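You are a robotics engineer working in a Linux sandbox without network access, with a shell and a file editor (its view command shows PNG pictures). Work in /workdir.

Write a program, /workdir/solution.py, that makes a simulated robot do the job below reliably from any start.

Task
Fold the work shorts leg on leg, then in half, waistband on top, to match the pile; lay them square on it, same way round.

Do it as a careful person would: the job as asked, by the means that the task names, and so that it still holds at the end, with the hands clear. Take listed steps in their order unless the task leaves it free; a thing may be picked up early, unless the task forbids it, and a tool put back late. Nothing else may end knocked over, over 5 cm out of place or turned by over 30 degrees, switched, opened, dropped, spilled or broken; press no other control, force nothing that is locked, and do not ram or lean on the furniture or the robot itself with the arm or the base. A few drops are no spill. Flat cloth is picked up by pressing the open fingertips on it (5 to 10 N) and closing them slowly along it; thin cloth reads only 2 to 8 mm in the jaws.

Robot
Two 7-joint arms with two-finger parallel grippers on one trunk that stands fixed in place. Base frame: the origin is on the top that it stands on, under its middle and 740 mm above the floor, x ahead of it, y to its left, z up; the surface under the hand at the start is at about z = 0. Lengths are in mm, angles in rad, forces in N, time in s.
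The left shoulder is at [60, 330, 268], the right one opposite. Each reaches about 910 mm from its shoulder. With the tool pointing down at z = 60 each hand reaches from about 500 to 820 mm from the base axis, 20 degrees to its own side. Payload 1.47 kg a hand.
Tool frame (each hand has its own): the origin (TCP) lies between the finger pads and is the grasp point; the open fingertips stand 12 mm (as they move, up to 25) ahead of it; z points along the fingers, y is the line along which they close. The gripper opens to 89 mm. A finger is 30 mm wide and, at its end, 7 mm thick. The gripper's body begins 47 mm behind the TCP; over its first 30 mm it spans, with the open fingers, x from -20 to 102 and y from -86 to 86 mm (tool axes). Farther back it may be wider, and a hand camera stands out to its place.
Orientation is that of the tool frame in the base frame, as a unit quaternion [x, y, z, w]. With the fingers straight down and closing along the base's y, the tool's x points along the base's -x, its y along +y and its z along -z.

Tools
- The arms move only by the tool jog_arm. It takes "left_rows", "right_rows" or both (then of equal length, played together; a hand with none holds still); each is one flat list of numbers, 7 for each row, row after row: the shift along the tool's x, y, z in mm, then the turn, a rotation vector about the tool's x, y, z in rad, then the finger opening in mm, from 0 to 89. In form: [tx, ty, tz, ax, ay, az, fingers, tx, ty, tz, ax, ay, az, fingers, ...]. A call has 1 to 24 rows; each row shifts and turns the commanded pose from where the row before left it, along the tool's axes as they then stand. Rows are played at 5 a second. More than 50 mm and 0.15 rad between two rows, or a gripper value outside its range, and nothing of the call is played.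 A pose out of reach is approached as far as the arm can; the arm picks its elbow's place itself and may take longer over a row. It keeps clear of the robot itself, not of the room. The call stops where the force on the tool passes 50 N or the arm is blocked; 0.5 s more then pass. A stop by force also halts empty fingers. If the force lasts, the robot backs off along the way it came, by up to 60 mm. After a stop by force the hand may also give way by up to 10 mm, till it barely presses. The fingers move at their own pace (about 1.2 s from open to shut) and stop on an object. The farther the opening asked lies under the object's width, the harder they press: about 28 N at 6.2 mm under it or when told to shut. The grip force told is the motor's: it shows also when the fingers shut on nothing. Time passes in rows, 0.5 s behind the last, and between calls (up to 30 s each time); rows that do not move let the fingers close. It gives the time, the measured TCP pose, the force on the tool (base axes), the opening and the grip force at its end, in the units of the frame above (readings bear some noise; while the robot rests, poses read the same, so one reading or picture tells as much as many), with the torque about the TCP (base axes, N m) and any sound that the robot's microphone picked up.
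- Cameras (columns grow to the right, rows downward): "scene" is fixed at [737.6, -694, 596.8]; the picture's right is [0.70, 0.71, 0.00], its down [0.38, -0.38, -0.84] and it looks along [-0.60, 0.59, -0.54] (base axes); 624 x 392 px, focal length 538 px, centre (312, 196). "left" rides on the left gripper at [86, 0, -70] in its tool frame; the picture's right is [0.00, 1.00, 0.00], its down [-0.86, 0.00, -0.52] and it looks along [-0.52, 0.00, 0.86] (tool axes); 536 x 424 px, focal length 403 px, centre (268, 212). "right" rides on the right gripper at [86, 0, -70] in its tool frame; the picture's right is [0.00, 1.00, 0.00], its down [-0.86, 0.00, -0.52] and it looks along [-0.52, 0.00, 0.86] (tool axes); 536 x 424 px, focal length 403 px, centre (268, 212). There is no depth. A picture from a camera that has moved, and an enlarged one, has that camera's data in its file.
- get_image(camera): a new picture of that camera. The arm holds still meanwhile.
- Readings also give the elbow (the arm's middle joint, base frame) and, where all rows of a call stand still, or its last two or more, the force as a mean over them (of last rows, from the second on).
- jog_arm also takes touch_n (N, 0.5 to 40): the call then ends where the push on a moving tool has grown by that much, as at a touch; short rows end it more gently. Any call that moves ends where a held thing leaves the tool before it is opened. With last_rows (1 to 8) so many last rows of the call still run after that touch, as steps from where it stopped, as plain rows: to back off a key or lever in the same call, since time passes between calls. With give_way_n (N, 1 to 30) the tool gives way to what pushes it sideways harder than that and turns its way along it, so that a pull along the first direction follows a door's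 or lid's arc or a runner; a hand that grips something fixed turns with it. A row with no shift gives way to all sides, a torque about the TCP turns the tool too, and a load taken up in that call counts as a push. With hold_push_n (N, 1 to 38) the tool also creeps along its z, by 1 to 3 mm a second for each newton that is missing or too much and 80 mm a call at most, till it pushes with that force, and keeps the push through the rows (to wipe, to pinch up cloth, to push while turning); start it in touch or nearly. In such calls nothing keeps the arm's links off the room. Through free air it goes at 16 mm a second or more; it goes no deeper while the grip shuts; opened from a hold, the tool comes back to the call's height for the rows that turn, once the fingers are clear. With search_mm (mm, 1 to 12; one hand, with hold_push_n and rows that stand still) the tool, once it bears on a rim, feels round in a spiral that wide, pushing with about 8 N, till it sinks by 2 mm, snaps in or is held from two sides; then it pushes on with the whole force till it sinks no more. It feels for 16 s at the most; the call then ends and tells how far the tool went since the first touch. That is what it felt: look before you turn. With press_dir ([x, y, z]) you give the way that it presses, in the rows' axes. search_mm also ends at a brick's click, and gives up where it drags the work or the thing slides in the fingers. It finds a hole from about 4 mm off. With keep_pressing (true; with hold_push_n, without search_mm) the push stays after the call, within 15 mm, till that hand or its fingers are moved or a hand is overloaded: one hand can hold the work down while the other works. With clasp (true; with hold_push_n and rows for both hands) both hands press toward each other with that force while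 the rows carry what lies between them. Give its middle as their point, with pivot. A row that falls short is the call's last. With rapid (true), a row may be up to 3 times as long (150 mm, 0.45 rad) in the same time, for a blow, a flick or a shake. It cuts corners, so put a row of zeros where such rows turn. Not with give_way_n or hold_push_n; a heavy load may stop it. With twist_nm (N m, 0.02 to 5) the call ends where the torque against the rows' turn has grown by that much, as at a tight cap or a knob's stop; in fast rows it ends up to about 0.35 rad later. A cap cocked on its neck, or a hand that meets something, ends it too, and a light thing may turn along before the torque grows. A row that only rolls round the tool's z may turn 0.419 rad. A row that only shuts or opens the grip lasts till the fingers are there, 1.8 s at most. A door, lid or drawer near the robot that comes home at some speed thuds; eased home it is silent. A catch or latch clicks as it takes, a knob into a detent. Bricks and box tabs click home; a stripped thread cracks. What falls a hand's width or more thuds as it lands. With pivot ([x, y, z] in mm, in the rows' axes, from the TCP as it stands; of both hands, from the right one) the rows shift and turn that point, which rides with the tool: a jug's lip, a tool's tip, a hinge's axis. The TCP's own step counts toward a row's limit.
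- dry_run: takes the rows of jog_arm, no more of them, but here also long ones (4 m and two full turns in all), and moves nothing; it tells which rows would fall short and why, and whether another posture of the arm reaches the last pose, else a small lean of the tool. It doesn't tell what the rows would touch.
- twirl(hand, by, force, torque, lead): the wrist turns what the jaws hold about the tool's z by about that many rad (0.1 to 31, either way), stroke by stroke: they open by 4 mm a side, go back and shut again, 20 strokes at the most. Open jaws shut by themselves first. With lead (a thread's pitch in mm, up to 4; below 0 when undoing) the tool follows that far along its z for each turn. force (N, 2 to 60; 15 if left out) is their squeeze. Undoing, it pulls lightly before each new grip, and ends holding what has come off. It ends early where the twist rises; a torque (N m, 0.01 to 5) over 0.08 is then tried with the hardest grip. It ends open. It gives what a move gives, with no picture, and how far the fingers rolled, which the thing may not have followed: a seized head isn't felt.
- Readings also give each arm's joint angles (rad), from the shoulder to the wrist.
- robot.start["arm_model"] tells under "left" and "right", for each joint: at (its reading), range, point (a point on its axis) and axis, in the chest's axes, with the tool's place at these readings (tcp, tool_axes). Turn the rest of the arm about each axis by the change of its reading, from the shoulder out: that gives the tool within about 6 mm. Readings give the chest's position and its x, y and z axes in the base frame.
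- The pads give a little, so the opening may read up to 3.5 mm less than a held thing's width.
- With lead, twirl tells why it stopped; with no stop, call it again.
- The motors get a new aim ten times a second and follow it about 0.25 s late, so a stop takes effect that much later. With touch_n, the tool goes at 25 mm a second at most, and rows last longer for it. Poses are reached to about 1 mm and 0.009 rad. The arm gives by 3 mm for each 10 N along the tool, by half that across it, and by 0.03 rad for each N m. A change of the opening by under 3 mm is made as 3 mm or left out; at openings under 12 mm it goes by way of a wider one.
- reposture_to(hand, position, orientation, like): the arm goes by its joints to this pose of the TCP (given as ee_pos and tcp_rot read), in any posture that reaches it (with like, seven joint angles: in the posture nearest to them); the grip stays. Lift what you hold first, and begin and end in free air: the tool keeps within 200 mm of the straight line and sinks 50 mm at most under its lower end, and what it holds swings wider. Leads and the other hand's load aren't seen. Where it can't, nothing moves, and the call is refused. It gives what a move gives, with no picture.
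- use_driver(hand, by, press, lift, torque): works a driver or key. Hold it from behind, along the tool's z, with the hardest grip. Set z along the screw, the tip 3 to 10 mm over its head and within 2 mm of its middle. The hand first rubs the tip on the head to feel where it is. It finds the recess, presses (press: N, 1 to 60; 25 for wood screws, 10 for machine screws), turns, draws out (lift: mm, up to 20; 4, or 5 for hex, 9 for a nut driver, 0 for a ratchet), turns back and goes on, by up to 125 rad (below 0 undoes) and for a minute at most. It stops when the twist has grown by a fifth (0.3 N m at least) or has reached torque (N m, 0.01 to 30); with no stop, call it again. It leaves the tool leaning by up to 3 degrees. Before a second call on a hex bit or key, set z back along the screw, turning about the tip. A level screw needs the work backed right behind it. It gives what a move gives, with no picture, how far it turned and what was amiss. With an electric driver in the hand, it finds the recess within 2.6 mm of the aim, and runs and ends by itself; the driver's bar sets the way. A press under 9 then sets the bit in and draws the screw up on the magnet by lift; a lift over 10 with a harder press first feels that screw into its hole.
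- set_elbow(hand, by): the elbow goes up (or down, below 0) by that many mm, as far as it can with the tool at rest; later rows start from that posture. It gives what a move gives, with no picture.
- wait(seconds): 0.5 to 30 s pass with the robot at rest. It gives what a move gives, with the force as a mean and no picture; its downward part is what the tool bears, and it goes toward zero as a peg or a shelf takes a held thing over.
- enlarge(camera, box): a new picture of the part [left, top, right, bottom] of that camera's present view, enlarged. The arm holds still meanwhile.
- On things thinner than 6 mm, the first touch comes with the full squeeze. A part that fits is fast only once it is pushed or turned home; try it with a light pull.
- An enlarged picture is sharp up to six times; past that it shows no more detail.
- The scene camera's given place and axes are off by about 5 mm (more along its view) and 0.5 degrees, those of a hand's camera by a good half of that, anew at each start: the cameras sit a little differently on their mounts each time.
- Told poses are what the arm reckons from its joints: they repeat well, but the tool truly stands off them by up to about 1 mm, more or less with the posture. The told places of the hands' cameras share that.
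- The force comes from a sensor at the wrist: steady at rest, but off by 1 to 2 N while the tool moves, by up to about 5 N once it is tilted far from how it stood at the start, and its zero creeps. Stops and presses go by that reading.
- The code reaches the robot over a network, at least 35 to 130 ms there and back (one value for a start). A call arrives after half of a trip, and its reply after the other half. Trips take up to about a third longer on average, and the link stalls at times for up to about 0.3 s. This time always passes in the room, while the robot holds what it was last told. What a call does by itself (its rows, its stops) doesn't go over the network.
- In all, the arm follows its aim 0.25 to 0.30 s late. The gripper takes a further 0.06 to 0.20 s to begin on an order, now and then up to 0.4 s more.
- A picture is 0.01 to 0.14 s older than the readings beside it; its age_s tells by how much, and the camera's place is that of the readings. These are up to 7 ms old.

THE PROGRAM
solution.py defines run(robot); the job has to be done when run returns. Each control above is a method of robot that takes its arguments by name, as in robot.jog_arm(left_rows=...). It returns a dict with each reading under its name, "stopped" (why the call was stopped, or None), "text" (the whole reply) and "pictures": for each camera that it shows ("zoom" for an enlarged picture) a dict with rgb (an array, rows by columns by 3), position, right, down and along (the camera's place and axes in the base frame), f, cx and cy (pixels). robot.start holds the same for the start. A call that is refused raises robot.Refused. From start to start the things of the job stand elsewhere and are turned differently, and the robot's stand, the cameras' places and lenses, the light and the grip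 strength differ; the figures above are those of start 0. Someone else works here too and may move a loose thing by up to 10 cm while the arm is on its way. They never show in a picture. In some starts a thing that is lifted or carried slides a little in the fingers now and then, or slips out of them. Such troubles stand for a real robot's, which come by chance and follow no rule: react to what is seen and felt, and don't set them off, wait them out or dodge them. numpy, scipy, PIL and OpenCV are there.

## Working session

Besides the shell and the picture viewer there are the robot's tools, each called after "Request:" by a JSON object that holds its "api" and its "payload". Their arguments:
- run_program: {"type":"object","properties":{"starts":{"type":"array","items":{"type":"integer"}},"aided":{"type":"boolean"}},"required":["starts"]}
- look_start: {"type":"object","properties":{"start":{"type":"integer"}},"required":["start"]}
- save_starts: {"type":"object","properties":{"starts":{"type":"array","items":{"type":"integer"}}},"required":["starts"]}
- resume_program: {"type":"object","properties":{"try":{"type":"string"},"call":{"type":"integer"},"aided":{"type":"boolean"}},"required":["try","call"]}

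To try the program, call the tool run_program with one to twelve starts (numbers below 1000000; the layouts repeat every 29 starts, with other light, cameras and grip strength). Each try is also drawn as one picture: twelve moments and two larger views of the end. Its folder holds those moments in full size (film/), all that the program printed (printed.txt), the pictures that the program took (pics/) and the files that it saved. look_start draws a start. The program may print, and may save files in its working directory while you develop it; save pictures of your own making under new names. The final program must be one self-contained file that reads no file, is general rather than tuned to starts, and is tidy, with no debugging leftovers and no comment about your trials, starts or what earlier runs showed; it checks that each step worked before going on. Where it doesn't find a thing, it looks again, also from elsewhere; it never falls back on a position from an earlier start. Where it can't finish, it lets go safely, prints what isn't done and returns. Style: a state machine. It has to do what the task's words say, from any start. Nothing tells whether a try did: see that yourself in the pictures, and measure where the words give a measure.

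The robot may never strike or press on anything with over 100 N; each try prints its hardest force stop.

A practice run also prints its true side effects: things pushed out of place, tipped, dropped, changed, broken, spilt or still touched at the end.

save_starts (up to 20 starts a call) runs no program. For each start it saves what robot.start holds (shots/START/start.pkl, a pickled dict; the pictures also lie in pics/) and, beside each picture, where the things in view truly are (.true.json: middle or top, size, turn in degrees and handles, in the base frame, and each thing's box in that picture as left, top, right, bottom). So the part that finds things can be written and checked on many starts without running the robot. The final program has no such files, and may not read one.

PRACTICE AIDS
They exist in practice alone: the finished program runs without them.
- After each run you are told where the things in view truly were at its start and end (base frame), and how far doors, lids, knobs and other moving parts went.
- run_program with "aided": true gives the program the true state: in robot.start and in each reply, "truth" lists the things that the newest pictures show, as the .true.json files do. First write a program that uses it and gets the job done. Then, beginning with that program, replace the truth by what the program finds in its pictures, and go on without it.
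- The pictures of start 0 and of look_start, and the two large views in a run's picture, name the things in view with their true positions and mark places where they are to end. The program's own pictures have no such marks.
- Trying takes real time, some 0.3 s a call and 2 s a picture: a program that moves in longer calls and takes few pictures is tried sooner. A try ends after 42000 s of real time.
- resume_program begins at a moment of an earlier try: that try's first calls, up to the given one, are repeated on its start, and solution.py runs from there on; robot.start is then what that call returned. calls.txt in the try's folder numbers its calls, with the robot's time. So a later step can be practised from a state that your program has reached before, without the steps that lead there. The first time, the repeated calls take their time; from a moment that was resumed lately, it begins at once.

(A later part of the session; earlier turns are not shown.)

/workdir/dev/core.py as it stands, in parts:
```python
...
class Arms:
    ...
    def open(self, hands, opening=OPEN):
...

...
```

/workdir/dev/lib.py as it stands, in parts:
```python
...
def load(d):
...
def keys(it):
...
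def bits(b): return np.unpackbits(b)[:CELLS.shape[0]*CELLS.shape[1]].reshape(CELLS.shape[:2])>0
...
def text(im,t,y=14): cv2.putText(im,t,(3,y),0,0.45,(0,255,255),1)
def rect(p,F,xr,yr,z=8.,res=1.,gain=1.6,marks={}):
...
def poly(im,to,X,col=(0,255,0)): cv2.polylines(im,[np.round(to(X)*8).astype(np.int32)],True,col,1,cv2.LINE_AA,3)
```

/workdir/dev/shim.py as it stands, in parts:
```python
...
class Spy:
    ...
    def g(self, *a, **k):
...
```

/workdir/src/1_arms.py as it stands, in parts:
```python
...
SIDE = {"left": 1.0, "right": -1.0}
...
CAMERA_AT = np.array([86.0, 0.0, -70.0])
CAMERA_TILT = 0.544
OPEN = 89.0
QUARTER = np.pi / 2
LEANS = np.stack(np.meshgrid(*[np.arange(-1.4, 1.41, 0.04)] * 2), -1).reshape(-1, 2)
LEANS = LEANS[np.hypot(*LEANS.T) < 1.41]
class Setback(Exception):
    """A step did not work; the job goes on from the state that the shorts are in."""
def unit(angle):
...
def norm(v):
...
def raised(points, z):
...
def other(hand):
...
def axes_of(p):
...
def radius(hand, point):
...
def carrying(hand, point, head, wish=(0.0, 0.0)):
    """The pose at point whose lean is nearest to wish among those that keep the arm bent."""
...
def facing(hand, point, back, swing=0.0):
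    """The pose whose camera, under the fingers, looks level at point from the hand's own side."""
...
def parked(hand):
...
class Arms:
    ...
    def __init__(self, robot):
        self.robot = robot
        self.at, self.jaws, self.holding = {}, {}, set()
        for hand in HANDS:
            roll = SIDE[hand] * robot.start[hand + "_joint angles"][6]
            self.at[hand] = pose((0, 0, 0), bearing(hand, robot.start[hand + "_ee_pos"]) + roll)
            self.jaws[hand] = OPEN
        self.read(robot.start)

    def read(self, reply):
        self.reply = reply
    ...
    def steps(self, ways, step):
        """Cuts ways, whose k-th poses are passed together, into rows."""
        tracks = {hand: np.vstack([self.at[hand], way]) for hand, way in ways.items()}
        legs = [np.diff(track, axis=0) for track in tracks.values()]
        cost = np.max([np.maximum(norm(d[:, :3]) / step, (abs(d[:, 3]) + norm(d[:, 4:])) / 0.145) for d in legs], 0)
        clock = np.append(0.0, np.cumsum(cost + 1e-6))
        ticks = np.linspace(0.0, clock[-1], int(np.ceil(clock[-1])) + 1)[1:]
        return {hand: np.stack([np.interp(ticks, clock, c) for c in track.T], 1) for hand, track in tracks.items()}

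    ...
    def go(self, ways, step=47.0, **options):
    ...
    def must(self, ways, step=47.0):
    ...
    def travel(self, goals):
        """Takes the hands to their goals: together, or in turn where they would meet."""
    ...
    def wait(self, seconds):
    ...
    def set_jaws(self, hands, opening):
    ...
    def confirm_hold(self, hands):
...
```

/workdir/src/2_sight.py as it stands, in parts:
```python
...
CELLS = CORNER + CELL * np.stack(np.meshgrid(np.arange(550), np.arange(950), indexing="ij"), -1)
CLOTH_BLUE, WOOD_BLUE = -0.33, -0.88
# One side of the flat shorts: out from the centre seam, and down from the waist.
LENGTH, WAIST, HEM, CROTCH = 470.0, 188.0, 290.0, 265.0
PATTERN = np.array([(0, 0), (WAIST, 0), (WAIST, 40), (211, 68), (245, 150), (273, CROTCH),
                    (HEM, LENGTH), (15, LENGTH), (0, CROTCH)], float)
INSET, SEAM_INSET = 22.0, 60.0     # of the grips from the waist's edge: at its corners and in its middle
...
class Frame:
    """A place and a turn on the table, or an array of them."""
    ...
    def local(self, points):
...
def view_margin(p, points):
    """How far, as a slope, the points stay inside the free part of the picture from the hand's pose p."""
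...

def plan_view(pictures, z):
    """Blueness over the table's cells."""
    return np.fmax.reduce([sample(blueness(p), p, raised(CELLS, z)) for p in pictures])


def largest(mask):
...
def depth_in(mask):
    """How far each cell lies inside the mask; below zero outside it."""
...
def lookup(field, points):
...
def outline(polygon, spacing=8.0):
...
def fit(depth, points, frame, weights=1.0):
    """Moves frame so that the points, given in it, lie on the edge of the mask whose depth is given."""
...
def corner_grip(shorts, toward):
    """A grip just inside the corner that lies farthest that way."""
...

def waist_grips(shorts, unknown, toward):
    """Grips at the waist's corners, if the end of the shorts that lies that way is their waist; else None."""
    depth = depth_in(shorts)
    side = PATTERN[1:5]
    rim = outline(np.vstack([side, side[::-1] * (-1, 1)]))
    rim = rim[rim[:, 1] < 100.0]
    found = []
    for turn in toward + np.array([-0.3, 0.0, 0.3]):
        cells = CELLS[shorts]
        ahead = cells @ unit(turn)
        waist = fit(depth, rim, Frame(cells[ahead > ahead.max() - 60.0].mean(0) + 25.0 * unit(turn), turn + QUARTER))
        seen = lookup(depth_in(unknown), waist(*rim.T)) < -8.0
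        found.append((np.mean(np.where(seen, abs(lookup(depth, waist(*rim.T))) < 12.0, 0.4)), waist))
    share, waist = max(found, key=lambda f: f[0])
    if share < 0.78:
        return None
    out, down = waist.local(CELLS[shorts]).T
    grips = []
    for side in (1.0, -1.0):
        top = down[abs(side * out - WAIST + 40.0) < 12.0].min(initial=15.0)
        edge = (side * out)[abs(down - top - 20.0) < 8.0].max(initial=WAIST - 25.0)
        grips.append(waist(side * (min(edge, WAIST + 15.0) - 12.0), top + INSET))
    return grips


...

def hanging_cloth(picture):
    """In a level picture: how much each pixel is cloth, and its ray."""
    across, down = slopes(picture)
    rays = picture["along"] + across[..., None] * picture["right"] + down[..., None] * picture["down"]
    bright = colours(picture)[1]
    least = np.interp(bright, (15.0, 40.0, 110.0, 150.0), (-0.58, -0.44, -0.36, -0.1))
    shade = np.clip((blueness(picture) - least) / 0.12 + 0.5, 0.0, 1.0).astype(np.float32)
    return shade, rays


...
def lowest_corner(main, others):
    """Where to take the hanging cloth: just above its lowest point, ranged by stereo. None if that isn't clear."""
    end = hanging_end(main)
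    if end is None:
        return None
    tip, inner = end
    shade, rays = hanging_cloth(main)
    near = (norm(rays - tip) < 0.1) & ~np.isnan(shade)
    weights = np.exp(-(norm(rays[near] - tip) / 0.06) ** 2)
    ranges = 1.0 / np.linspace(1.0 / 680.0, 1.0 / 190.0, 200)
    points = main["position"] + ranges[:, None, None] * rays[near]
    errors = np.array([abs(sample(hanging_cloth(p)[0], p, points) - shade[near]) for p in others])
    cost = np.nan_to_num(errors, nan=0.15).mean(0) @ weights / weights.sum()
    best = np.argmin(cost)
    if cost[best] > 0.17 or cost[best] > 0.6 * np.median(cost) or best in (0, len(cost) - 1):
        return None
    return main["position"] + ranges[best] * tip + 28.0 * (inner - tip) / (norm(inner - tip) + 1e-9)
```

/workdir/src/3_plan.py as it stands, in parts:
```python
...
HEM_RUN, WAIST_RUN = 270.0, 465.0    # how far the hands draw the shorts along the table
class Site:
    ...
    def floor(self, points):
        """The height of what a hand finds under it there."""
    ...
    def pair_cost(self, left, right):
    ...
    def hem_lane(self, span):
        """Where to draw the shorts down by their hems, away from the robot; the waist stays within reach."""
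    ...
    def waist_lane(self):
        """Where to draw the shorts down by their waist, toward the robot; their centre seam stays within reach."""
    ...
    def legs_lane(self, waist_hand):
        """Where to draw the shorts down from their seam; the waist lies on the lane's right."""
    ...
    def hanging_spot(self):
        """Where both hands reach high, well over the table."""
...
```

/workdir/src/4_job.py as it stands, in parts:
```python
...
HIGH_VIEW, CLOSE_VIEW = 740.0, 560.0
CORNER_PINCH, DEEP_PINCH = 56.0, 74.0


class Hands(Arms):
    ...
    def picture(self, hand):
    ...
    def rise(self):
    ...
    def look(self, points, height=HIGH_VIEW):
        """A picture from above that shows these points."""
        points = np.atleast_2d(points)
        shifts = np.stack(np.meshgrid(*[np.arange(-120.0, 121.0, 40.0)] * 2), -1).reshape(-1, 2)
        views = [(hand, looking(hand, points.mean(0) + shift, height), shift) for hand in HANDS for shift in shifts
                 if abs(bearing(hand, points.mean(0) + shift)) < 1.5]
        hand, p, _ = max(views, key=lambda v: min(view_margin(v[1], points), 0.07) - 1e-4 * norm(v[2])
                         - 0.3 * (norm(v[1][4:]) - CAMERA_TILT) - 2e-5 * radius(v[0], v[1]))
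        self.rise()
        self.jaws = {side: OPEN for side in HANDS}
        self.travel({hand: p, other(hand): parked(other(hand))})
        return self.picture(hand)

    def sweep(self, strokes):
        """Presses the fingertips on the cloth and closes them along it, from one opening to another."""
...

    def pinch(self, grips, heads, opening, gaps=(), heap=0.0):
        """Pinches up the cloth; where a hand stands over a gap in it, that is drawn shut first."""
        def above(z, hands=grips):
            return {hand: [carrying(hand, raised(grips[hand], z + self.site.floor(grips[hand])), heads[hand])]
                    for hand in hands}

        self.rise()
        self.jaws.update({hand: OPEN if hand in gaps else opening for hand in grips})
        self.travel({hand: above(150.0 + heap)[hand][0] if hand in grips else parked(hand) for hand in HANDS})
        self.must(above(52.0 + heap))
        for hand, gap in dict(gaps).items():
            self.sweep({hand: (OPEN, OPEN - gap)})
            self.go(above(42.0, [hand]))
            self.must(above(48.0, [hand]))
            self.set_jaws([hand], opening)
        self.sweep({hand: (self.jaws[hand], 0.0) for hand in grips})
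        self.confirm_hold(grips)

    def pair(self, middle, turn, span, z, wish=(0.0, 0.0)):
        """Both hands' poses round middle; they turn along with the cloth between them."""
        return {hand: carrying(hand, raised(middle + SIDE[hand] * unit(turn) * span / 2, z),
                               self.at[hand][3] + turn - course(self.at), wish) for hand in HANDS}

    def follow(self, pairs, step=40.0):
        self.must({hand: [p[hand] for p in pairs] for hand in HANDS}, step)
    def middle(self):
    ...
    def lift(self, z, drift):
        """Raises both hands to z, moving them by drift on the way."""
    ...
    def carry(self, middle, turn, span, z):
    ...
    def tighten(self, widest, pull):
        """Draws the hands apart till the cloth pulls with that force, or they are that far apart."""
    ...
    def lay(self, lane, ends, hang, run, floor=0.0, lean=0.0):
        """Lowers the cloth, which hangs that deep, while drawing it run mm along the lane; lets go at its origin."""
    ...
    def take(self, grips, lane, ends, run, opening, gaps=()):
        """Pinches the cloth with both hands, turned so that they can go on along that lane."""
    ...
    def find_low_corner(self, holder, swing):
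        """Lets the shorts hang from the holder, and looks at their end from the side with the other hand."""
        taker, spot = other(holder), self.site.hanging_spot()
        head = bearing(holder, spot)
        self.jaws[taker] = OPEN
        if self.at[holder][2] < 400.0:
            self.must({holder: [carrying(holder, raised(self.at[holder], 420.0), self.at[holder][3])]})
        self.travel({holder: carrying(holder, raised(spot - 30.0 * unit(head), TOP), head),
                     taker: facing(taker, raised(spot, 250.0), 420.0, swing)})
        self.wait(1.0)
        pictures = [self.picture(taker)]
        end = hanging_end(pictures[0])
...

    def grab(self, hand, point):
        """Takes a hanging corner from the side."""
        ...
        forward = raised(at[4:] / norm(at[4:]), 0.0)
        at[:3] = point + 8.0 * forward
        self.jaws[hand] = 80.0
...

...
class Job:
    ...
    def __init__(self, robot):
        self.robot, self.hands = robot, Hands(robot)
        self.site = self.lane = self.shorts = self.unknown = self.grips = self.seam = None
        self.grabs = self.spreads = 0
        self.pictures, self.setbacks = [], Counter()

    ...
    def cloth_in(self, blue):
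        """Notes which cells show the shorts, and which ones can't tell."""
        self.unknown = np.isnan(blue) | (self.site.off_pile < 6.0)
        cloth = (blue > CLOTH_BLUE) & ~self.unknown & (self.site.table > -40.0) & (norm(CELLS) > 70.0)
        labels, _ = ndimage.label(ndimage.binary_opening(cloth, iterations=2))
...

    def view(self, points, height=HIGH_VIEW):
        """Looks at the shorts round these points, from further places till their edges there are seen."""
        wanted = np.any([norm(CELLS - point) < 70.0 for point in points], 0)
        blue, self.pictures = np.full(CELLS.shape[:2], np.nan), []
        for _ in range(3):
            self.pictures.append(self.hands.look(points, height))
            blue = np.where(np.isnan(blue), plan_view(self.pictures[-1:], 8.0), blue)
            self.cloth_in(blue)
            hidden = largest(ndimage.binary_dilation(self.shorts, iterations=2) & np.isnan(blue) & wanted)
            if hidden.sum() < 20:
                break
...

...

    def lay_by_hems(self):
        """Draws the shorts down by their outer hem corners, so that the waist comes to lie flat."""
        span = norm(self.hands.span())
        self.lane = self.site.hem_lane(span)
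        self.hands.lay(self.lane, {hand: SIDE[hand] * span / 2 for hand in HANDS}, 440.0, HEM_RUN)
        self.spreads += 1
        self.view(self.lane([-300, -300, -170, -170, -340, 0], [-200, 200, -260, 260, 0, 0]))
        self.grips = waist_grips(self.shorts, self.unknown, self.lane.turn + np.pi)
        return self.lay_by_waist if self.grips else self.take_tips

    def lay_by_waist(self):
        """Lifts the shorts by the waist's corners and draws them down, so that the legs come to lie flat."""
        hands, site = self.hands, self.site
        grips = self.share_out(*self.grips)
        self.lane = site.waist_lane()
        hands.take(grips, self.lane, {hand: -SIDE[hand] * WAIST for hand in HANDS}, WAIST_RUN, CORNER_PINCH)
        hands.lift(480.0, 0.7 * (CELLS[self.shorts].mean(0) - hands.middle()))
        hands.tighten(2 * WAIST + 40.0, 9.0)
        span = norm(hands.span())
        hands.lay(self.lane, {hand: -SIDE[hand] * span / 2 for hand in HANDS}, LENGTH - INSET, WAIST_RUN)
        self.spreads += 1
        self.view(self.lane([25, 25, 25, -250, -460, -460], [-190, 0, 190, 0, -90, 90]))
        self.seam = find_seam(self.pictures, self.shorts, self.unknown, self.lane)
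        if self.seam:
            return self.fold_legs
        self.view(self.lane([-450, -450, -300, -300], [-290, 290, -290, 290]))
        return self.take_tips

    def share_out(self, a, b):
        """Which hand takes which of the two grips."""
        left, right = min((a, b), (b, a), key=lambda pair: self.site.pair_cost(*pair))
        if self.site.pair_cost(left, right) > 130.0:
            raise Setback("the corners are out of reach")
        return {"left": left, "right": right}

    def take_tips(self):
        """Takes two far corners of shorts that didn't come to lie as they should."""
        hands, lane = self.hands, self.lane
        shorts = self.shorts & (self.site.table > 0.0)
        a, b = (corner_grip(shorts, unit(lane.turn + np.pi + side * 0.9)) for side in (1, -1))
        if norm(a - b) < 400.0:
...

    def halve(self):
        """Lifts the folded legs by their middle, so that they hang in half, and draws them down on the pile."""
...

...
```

View /workdir/dev/a.png

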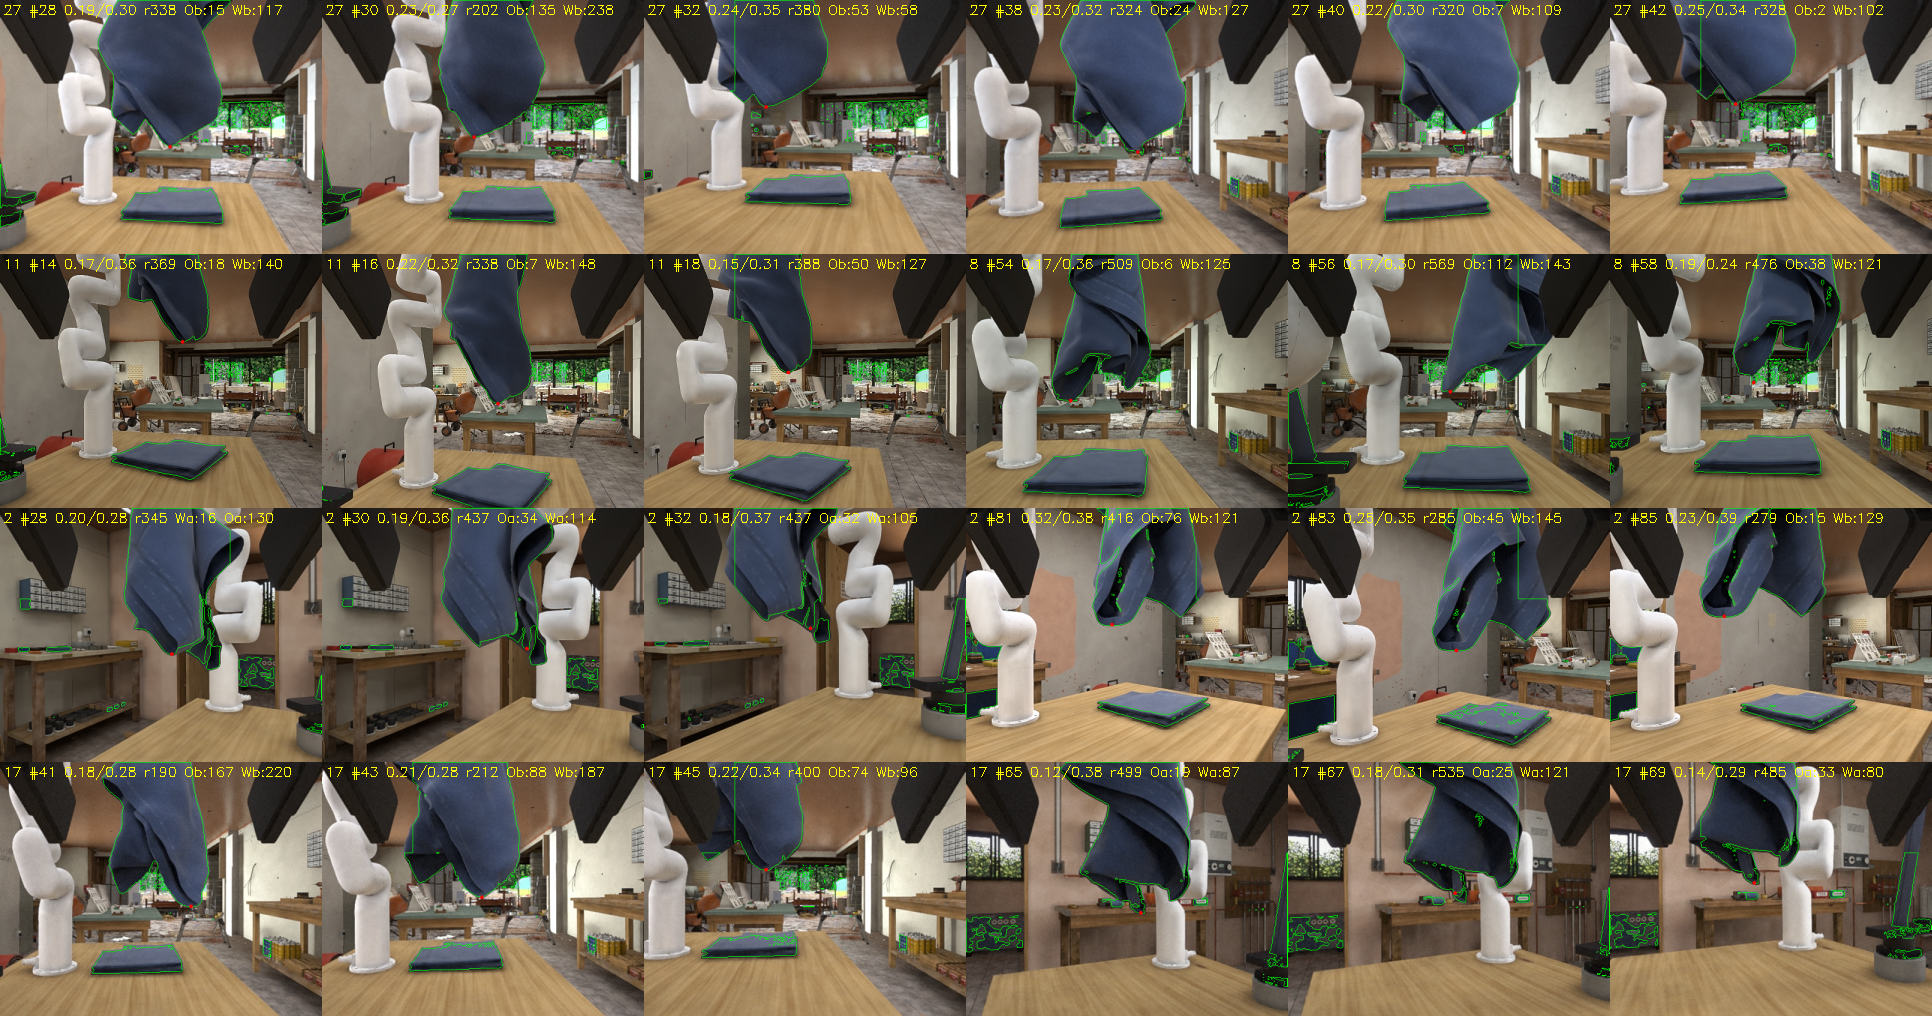

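```bash
cd /workdir && python3 - <<'E'
p='src/1_arms.py'; s=open(p).read()
s=s.replace('''        ticks = np.linspace(0.0, clock[-1], int(np.ceil(clock[-1])) + 1)[1:]
''','''        speeds = np.ones(int(np.ceil(clock[-1])))
        if self.holding and len(speeds) > 3 and step > 20.0:
            speeds = np.convolve(speeds, np.ones(SWING_ROWS))
        ticks = clock[-1] * np.cumsum(speeds) / speeds.sum()
''')
s=s.replace('''OPEN = 89.0
''','''OPEN = 89.0
SWING_ROWS = 6                   # speeding up over one swing of the hanging cloth leaves it still
''')
open(p,'w').write(s)

p='src/2_sight.py'; s=open(p).read()
a=s.index("def waist_grips("); b=s.index("def hanging_cloth(")
s=s[:a]+'''def misfit(shorts, unknown, points):
    """How far each point lies from the shorts' edge; NaN where that can't be seen."""
    return np.where(lookup(depth_in(unknown), points) < -8.0, abs(lookup(depth_in(shorts), points)), np.nan)


def find_waist(shorts, unknown, toward):
    """The pattern's frame at the end of the shorts that lies that way, and how far the waistband is off it at worst."""
    rim = outline(np.array([(WAIST, 40), (WAIST, 0), (-WAIST, 0), (-WAIST, 40)]), 5.0)
    rim = rim[(rim[:, 1] < 35.0)]
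    depth, cells, found = depth_in(shorts), CELLS[shorts], []
    for turn in toward + np.array([-0.3, 0.0, 0.3]):
        ahead = cells @ unit(turn)
        waist = Frame(cells[ahead > ahead.max() - 60.0].mean(0) + 25.0 * unit(turn), turn + QUARTER)
        for _ in range(2):
            weights = np.where(rim[:, 1] > 0.0, 2.5, 1.0) * ~np.isnan(misfit(shorts, unknown, waist(*rim.T)))
            waist = fit(depth, rim, waist, weights)
        off = misfit(shorts, unknown, waist(*rim.T))
        seen = ~np.isnan(off)
        found.append((waist, off[seen].max() if seen.mean() > 0.55 and seen[rim[:, 1] > 0.0].sum() > 4 else np.inf))
    return min(found, key=lambda f: f[1])


def waist_grips(shorts, waist):
    """Grips just inside the waist's two corners."""
    out, down = waist.local(CELLS[shorts]).T
    grips = []
    for side in (1.0, -1.0):
        top = down[abs(side * out - WAIST + 35.0) < 12.0].min(initial=10.0)
        edge = (side * out)[abs(down - top - 20.0) < 8.0].max(initial=WAIST - 10.0)
        grips.append(waist(side * (edge - 14.0), top + INSET))
    return grips


def find_slit(shorts, waist):
    """The slit between the legs, from the crotch to the hems: rows of place, width and distance from the waist."""
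    out, rows = np.arange(-170.0, 171.0, 1.0), []
    depth = depth_in(shorts)
    for down in np.arange(CROTCH - 70.0, LENGTH + 40.0, 4.0):
        runs, _ = ndimage.label(lookup(depth, waist(out, down + 0 * out)) < 0.0)
        run = runs[abs(out - (rows[-1][0] if rows else 0.0)) < (12.0 if rows else 45.0)].max()
        if run:
            slit = out[runs == run]
            if rows and np.ptp(slit) > rows[-1][1] + 30.0 or abs(slit).max() > 165.0:
                break
            rows.append((slit.mean(), np.ptp(slit), down))
        elif rows:
            break
    return np.array(rows).reshape(-1, 3)


def seam_grips(shorts, waist):
    """If the shorts lie open: the grip under the waistband, and the places and widths at which the legs are to be
    drawn together, the last of them at the hems. Else None."""
    slit = find_slit(shorts, waist)
    if len(slit) < 30 or not CROTCH - 18.0 < slit[0, 2] < CROTCH + 35.0 or slit[-1, 2] < LENGTH - 35.0:
        return None
    slit, gaps = slit[:-7], []
    if abs(slit[-1, 0]) > 45.0 or slit[-1, 1] > 150.0:
        return None
    while True:
        rest = slit[:, 1] - 1.1 * sum(gap for _, gap in gaps)
        row = np.flatnonzero(rest < 60.0)[-1]
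        gaps.append((waist(slit[row, 0], slit[row, 2]), max(rest[row] - 4.0, 0.0)))
        if row == len(slit) - 1 or len(gaps) > 3:
            return waist(0.0, SEAM_INSET), gaps


'''+s[b:]
s=s.replace("tip + 28.0 * (inner - tip)","tip + 38.0 * (inner - tip)")
s=s.replace('''LENGTH, WAIST, HEM, CROTCH = 470.0, 188.0, 290.0, 265.0
PATTERN = np.array([(0, 0), (WAIST, 0), (WAIST, 40), (211, 68), (245, 150), (273, CROTCH),
                    (HEM, LENGTH), (15, LENGTH), (0, CROTCH)], float)''','''LENGTH, WAIST, HEM, CROTCH = 465.0, 190.0, 290.0, 270.0
PATTERN = np.array([(0, 0), (WAIST, 0), (WAIST, 40), (209, 68), (245, 150), (271, CROTCH),
                    (HEM, LENGTH), (30, LENGTH), (0, CROTCH)], float)''')
s=s.replace('''def plan_view(''','''def behind_robot(p, points):
    """The share of the points that an arm's base hides from the hand's camera at pose p."""
    eye = p[:3] + axes_of(p) @ CAMERA_AT
    return np.mean([radius(hand, points + (eye[:2] - points) * z / eye[2]) < wide
                    for hand in HANDS for z, wide in ((170.0, 90.0), (320.0, 135.0))])


def plan_view(''')
open(p,'w').write(s)

p='src/4_job.py'; s=open(p).read()
s=s.replace('''min(view_margin(v[1], points), 0.07) - 1e-4 * norm(v[2])
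''','''min(view_margin(v[1], points), 0.07) - 1e-4 * norm(v[2])
                         - 2.0 * behind_robot(v[1], points)
''')
a=s.index("    def pinch("); b=s.index("    def pair(")
s=s[:a]+'''    def pinch(self, grips, heads, opening, gaps=(), heap=0.0):
        """Pinches up the cloth; a hand for which gaps in it are listed draws those shut first."""
        def above(z, places):
            return {hand: [carrying(hand, raised(p, z + self.site.floor(p)), heads[hand])] for hand, p in places.items()}

        gaps = dict(gaps)
        first = {hand: gaps[hand][0][0] if hand in gaps else p for hand, p in grips.items()}
        self.rise()
        self.jaws.update({hand: OPEN if hand in gaps else opening for hand in grips})
        self.travel({hand: above(150.0 + heap, first)[hand][0] if hand in grips else parked(hand) for hand in HANDS})
        self.must(above(52.0 + heap, first))
        for hand, places in gaps.items():
            for place, gap in places:
                self.jaws[hand] = OPEN
                self.must(above(50.0, {hand: place}))
                self.set_jaws([hand], OPEN)
                self.sweep({hand: (OPEN, OPEN - gap)})
                self.go(above(42.0, {hand: place}))
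                self.must(above(50.0, {hand: place}))
            self.set_jaws([hand], opening)
        self.sweep({hand: (self.jaws[hand], 0.0) for hand in grips})
        self.confirm_hold(grips)

'''+s[b:]
s=s.replace('''                self.jaws[hand] = OPEN
                self.must(above(50.0, {hand: place}))
                self.set_jaws([hand], OPEN)
''','''                if self.jaws[hand] < OPEN:
                    self.set_jaws([hand], OPEN)
                    self.must(above(50.0, {hand: place}))
''')
a=s.index("        for side in (1.0, -1.0):\n            point = raised(aim"); b=s.index("    def grab(")
s=s[:a]+'''        for side in (1.0, -1.0, 0.0, 1.0, -1.0, 0.0, 1.0):
            point = raised(aim + side * 35.0 * pictures[0]["right"], np.clip(aim[2], 170.0, 420.0) + side * 20.0)
            self.must({taker: [facing(taker, point, 400.0, swing)]})
            pictures = pictures[-2:] + [self.picture(taker)]
            corners = [lowest_corner(main, [p for p in pictures if p is not main]) for main in pictures[:0:-1]]
            corners = [c for c in corners if c is not None and norm(c[:2] - spot) < 230.0]
            if len(corners) == 2 and (norm(corners[0] - corners[1]) < 30.0):
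                return np.mean(corners, 0)
        if not corners:
            raise Setback("no low corner is seen")
        return corners[0]

'''+s[b:]
s=s.replace("        self.wait(1.0)\n        pictures = [self.picture(taker)]","        self.wait(1.5)\n        pictures = [self.picture(taker)]")
s=s.replace("at[:3] = point + 8.0 * forward","at[:3] = point + 10.0 * forward")
s=s.replace('''        self.unknown = np.isnan(blue) | (self.site.off_pile < 6.0)
        cloth =''','''        covered = (blue > WOOD_BLUE) & (blue < CLOTH_BLUE) & (self.site.table > 10.0)
        self.hidden = np.isnan(blue) | ndimage.binary_opening(covered, iterations=6)
        self.unknown = self.hidden | (self.site.off_pile < 6.0)
        cloth =''')
s=s.replace('''        blue, self.pictures = np.full(CELLS.shape[:2], np.nan), []
        for _ in range(3):
            self.pictures.append(self.hands.look(points, height))
            blue = np.where(np.isnan(blue), plan_view(self.pictures[-1:], 8.0), blue)
            self.cloth_in(blue)
            hidden = largest(ndimage.binary_dilation(self.shorts, iterations=2) & np.isnan(blue) & wanted)
''','''        blue, self.hidden = np.full(CELLS.shape[:2], np.nan), np.ones(CELLS.shape[:2], bool)
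        for _ in range(3):
            seen = plan_view([self.hands.look(points, height)], 6.0)
            blue = np.where(self.hidden & ~np.isnan(seen), seen, blue)
            self.cloth_in(blue)
            hidden = largest(ndimage.binary_dilation(self.shorts, iterations=2) & self.hidden & wanted)
''')
s=s.replace('''self.shorts = self.unknown = self.grips = self.seam = None''','''self.shorts = self.hidden = self.unknown = self.waist = None''').replace("self.pictures, self.setbacks = [], Counter()","self.setbacks = Counter()")
a=s.index("    def lay_by_hems("); b=s.index("    def halve(")
s=s[:a]+'''    def lay_by_hems(self):
        """Draws the shorts down by their outer hem corners, so that the waist comes to lie flat."""
        span = norm(self.hands.span())
        self.lane = self.site.hem_lane(span)
        self.hands.lay(self.lane, {hand: SIDE[hand] * span / 2 for hand in HANDS}, LENGTH + 15.0, HEM_RUN)
        self.spreads += 1
        self.view(self.lane([-290, -290, -290, -170, -170, 0], [-200, 0, 200, -250, 250, 0]))
        self.waist, off = find_waist(self.shorts, self.unknown, self.lane.turn + np.pi)
        if off < WAIST_OFF:
            return self.lay_by_waist
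        return self.take_hems if off < 3 * WAIST_OFF else self.pick

    def lay_by_waist(self):
        """Lifts the shorts by the waist's corners and draws them down, so that the legs come to lie flat."""
        hands, site = self.hands, self.site
        grips = self.share_out(*waist_grips(self.shorts, self.waist))
        self.lane = site.waist_lane()
        hands.take(grips, self.lane, {hand: -SIDE[hand] * WAIST for hand in HANDS}, WAIST_RUN, CORNER_PINCH)
        hands.lift(480.0, 0.7 * (CELLS[self.shorts].mean(0) - hands.middle()))
        hands.tighten(2 * WAIST + 40.0, 9.0)
        span = norm(hands.span())
        hands.lay(self.lane, {hand: -SIDE[hand] * span / 2 for hand in HANDS}, LENGTH - INSET, WAIST_RUN)
        self.view(self.lane([25, 25, 25, -250, -460, -460], [-190, 0, 190, 0, -90, 90]))
        self.waist, off = find_waist(self.shorts, self.unknown, self.lane.turn)
        return self.fold_legs if off < WAIST_OFF and seam_grips(self.shorts, self.waist) else self.take_hems

    def share_out(self, a, b):
        """Which hand takes which of the two grips."""
        left, right = min((a, b), (b, a), key=lambda pair: self.site.pair_cost(*pair))
        if self.site.pair_cost(left, right) > 130.0:
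            raise Setback("the corners are out of reach")
        return {"left": left, "right": right}

    def take_hems(self):
        """Takes the outer hem corners again, if the shorts didn't come to lie as they should."""
        hands, waist = self.hands, self.waist
        if self.spreads > 2:
            return self.pick
        reach = np.clip(waist.local(CELLS[self.shorts])[:, 1].max(), 200.0, LENGTH)
        self.view(waist([-HEM, HEM, -HEM, HEM], [reach, reach, reach - 120.0, reach - 120.0]))
        shorts = self.shorts & (self.site.table > 0.0)
        a, b = (corner_grip(shorts, unit(waist.turn + QUARTER + side * 0.9)) for side in (1, -1))
        if norm(a - b) < 420.0:
            return self.pick
        hands.take(self.share_out(a, b), self.site.hem_lane(540.0), {hand: SIDE[hand] * 270.0 for hand in HANDS},
                   HEM_RUN, CORNER_PINCH)
        hands.lift(400.0, 0.5 * (CELLS[self.shorts].mean(0) - hands.middle()))
        hands.carry(self.site.hanging_spot() + (30.0, 0.0), QUARTER, min(norm(a - b) - 15.0, 480.0), 530.0)
        hands.tighten(540.0, 4.0)
        return self.lay_by_hems

    def fold_legs(self):
        """Lifts the shorts by their centre seam, so that leg hangs on leg, and draws them down."""
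        waist, gaps = seam_grips(self.shorts, self.waist)
        hems, plans = gaps[-1][0], []
        for hand in HANDS:
            grips = {hand: waist, other(hand): hems}
            lane, cost = self.site.legs_lane(hand)
            plans.append((cost + 2.0 * self.site.pair_cost(grips["left"], grips["right"]), hand, grips, lane))
        _, hand, grips, self.lane = min(plans, key=lambda plan: plan[0])
        span = norm(waist - hems)
        ends = {hand: SEAM_INSET - LENGTH / 2, other(hand): SEAM_INSET - LENGTH / 2 + span}
        self.hands.take(grips, self.lane, ends, HEM + 15.0, DEEP_PINCH, {other(hand): gaps})
        self.hands.lift(HEM + 70.0, np.zeros(2))
        self.hands.tighten(span + 15.0, 3.0)
        self.hands.lay(self.lane, ends, HEM, HEM + 15.0, lean=0.4)
        return self.halve

'''+s[b:]
s=s.replace('''CORNER_PINCH, DEEP_PINCH = 56.0, 74.0
''','''CORNER_PINCH, DEEP_PINCH = 56.0, 74.0
WAIST_OFF = 15.0                 # a waistband farther than this from the pattern is tucked in or turned over
''')
open(p,'w').write(s)
E
cat > dev/tw.py <<'E'
exec(open('/workdir/dev/lib.py').read())
ims=[]
for d in sys.argv[1:]:
  last=None
  for it in load(d):
    n=it.get('notes',{})
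    if 'shorts' in n and it['tag'] in('read','lay_by_hems','lay_by_waist'):
      lane=Frame(*n['lane']); k=keys(it)
      if last is not None and norm(last-k['N'])<3: continue
      last=k['N']
      held=it['tag']=='lay_by_waist' or it['tag']=='read' and lane.local(k['N'])[0]>-150
      sh,un=bits(n['shorts']),bits(n['unknown']); t=time.time()
      w,off=find_waist(sh,un,lane.turn+(0 if held else np.pi))
      m={a:k[a] for a in('Wa','Wb','N')}; info=''
      if held:
        sl=find_slit(sh,w); g=seam_grips(sh,w)
        if len(sl): info=f"c{sl[0,2]:.0f} h{sl[-1,2]:.0f} "
        if g: m.update({f"{gap:.0f} "+' '*i:p for i,(p,gap) in enumerate(g[1])})
      im,to=rect(it['pic'],Frame(w.origin,w.turn+np.pi),(-300,300),(-490 if held else -250,40),res=2.,marks=m); poly(im,to,w([-WAIST,WAIST,WAIST,-WAIST],[0,0,40,40])); text(im,f"{d[:3]}/{d[9:]} {off:.0f} {info}",im.shape[0]-6); ims.append(im)
ims.sort(key=lambda i:i.shape[0])
k=sum(i.shape[0]<200 for i in ims); 
def grid(a,c):
    a=a+[a[0]*0]*(-len(a)%c); return np.vstack([np.hstack(a[i:i+c]) for i in range(0,len(a),c)])
cv2.imwrite('dev/a.png',np.vstack([grid(a,6) for a in (ims[:k],ims[k:]) if a]))
E
python3 dev/tw.py 019_start{27,23,11,8,2,17} 020_start{27,23,11,8,2,17}
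```

```text
(no output)
```

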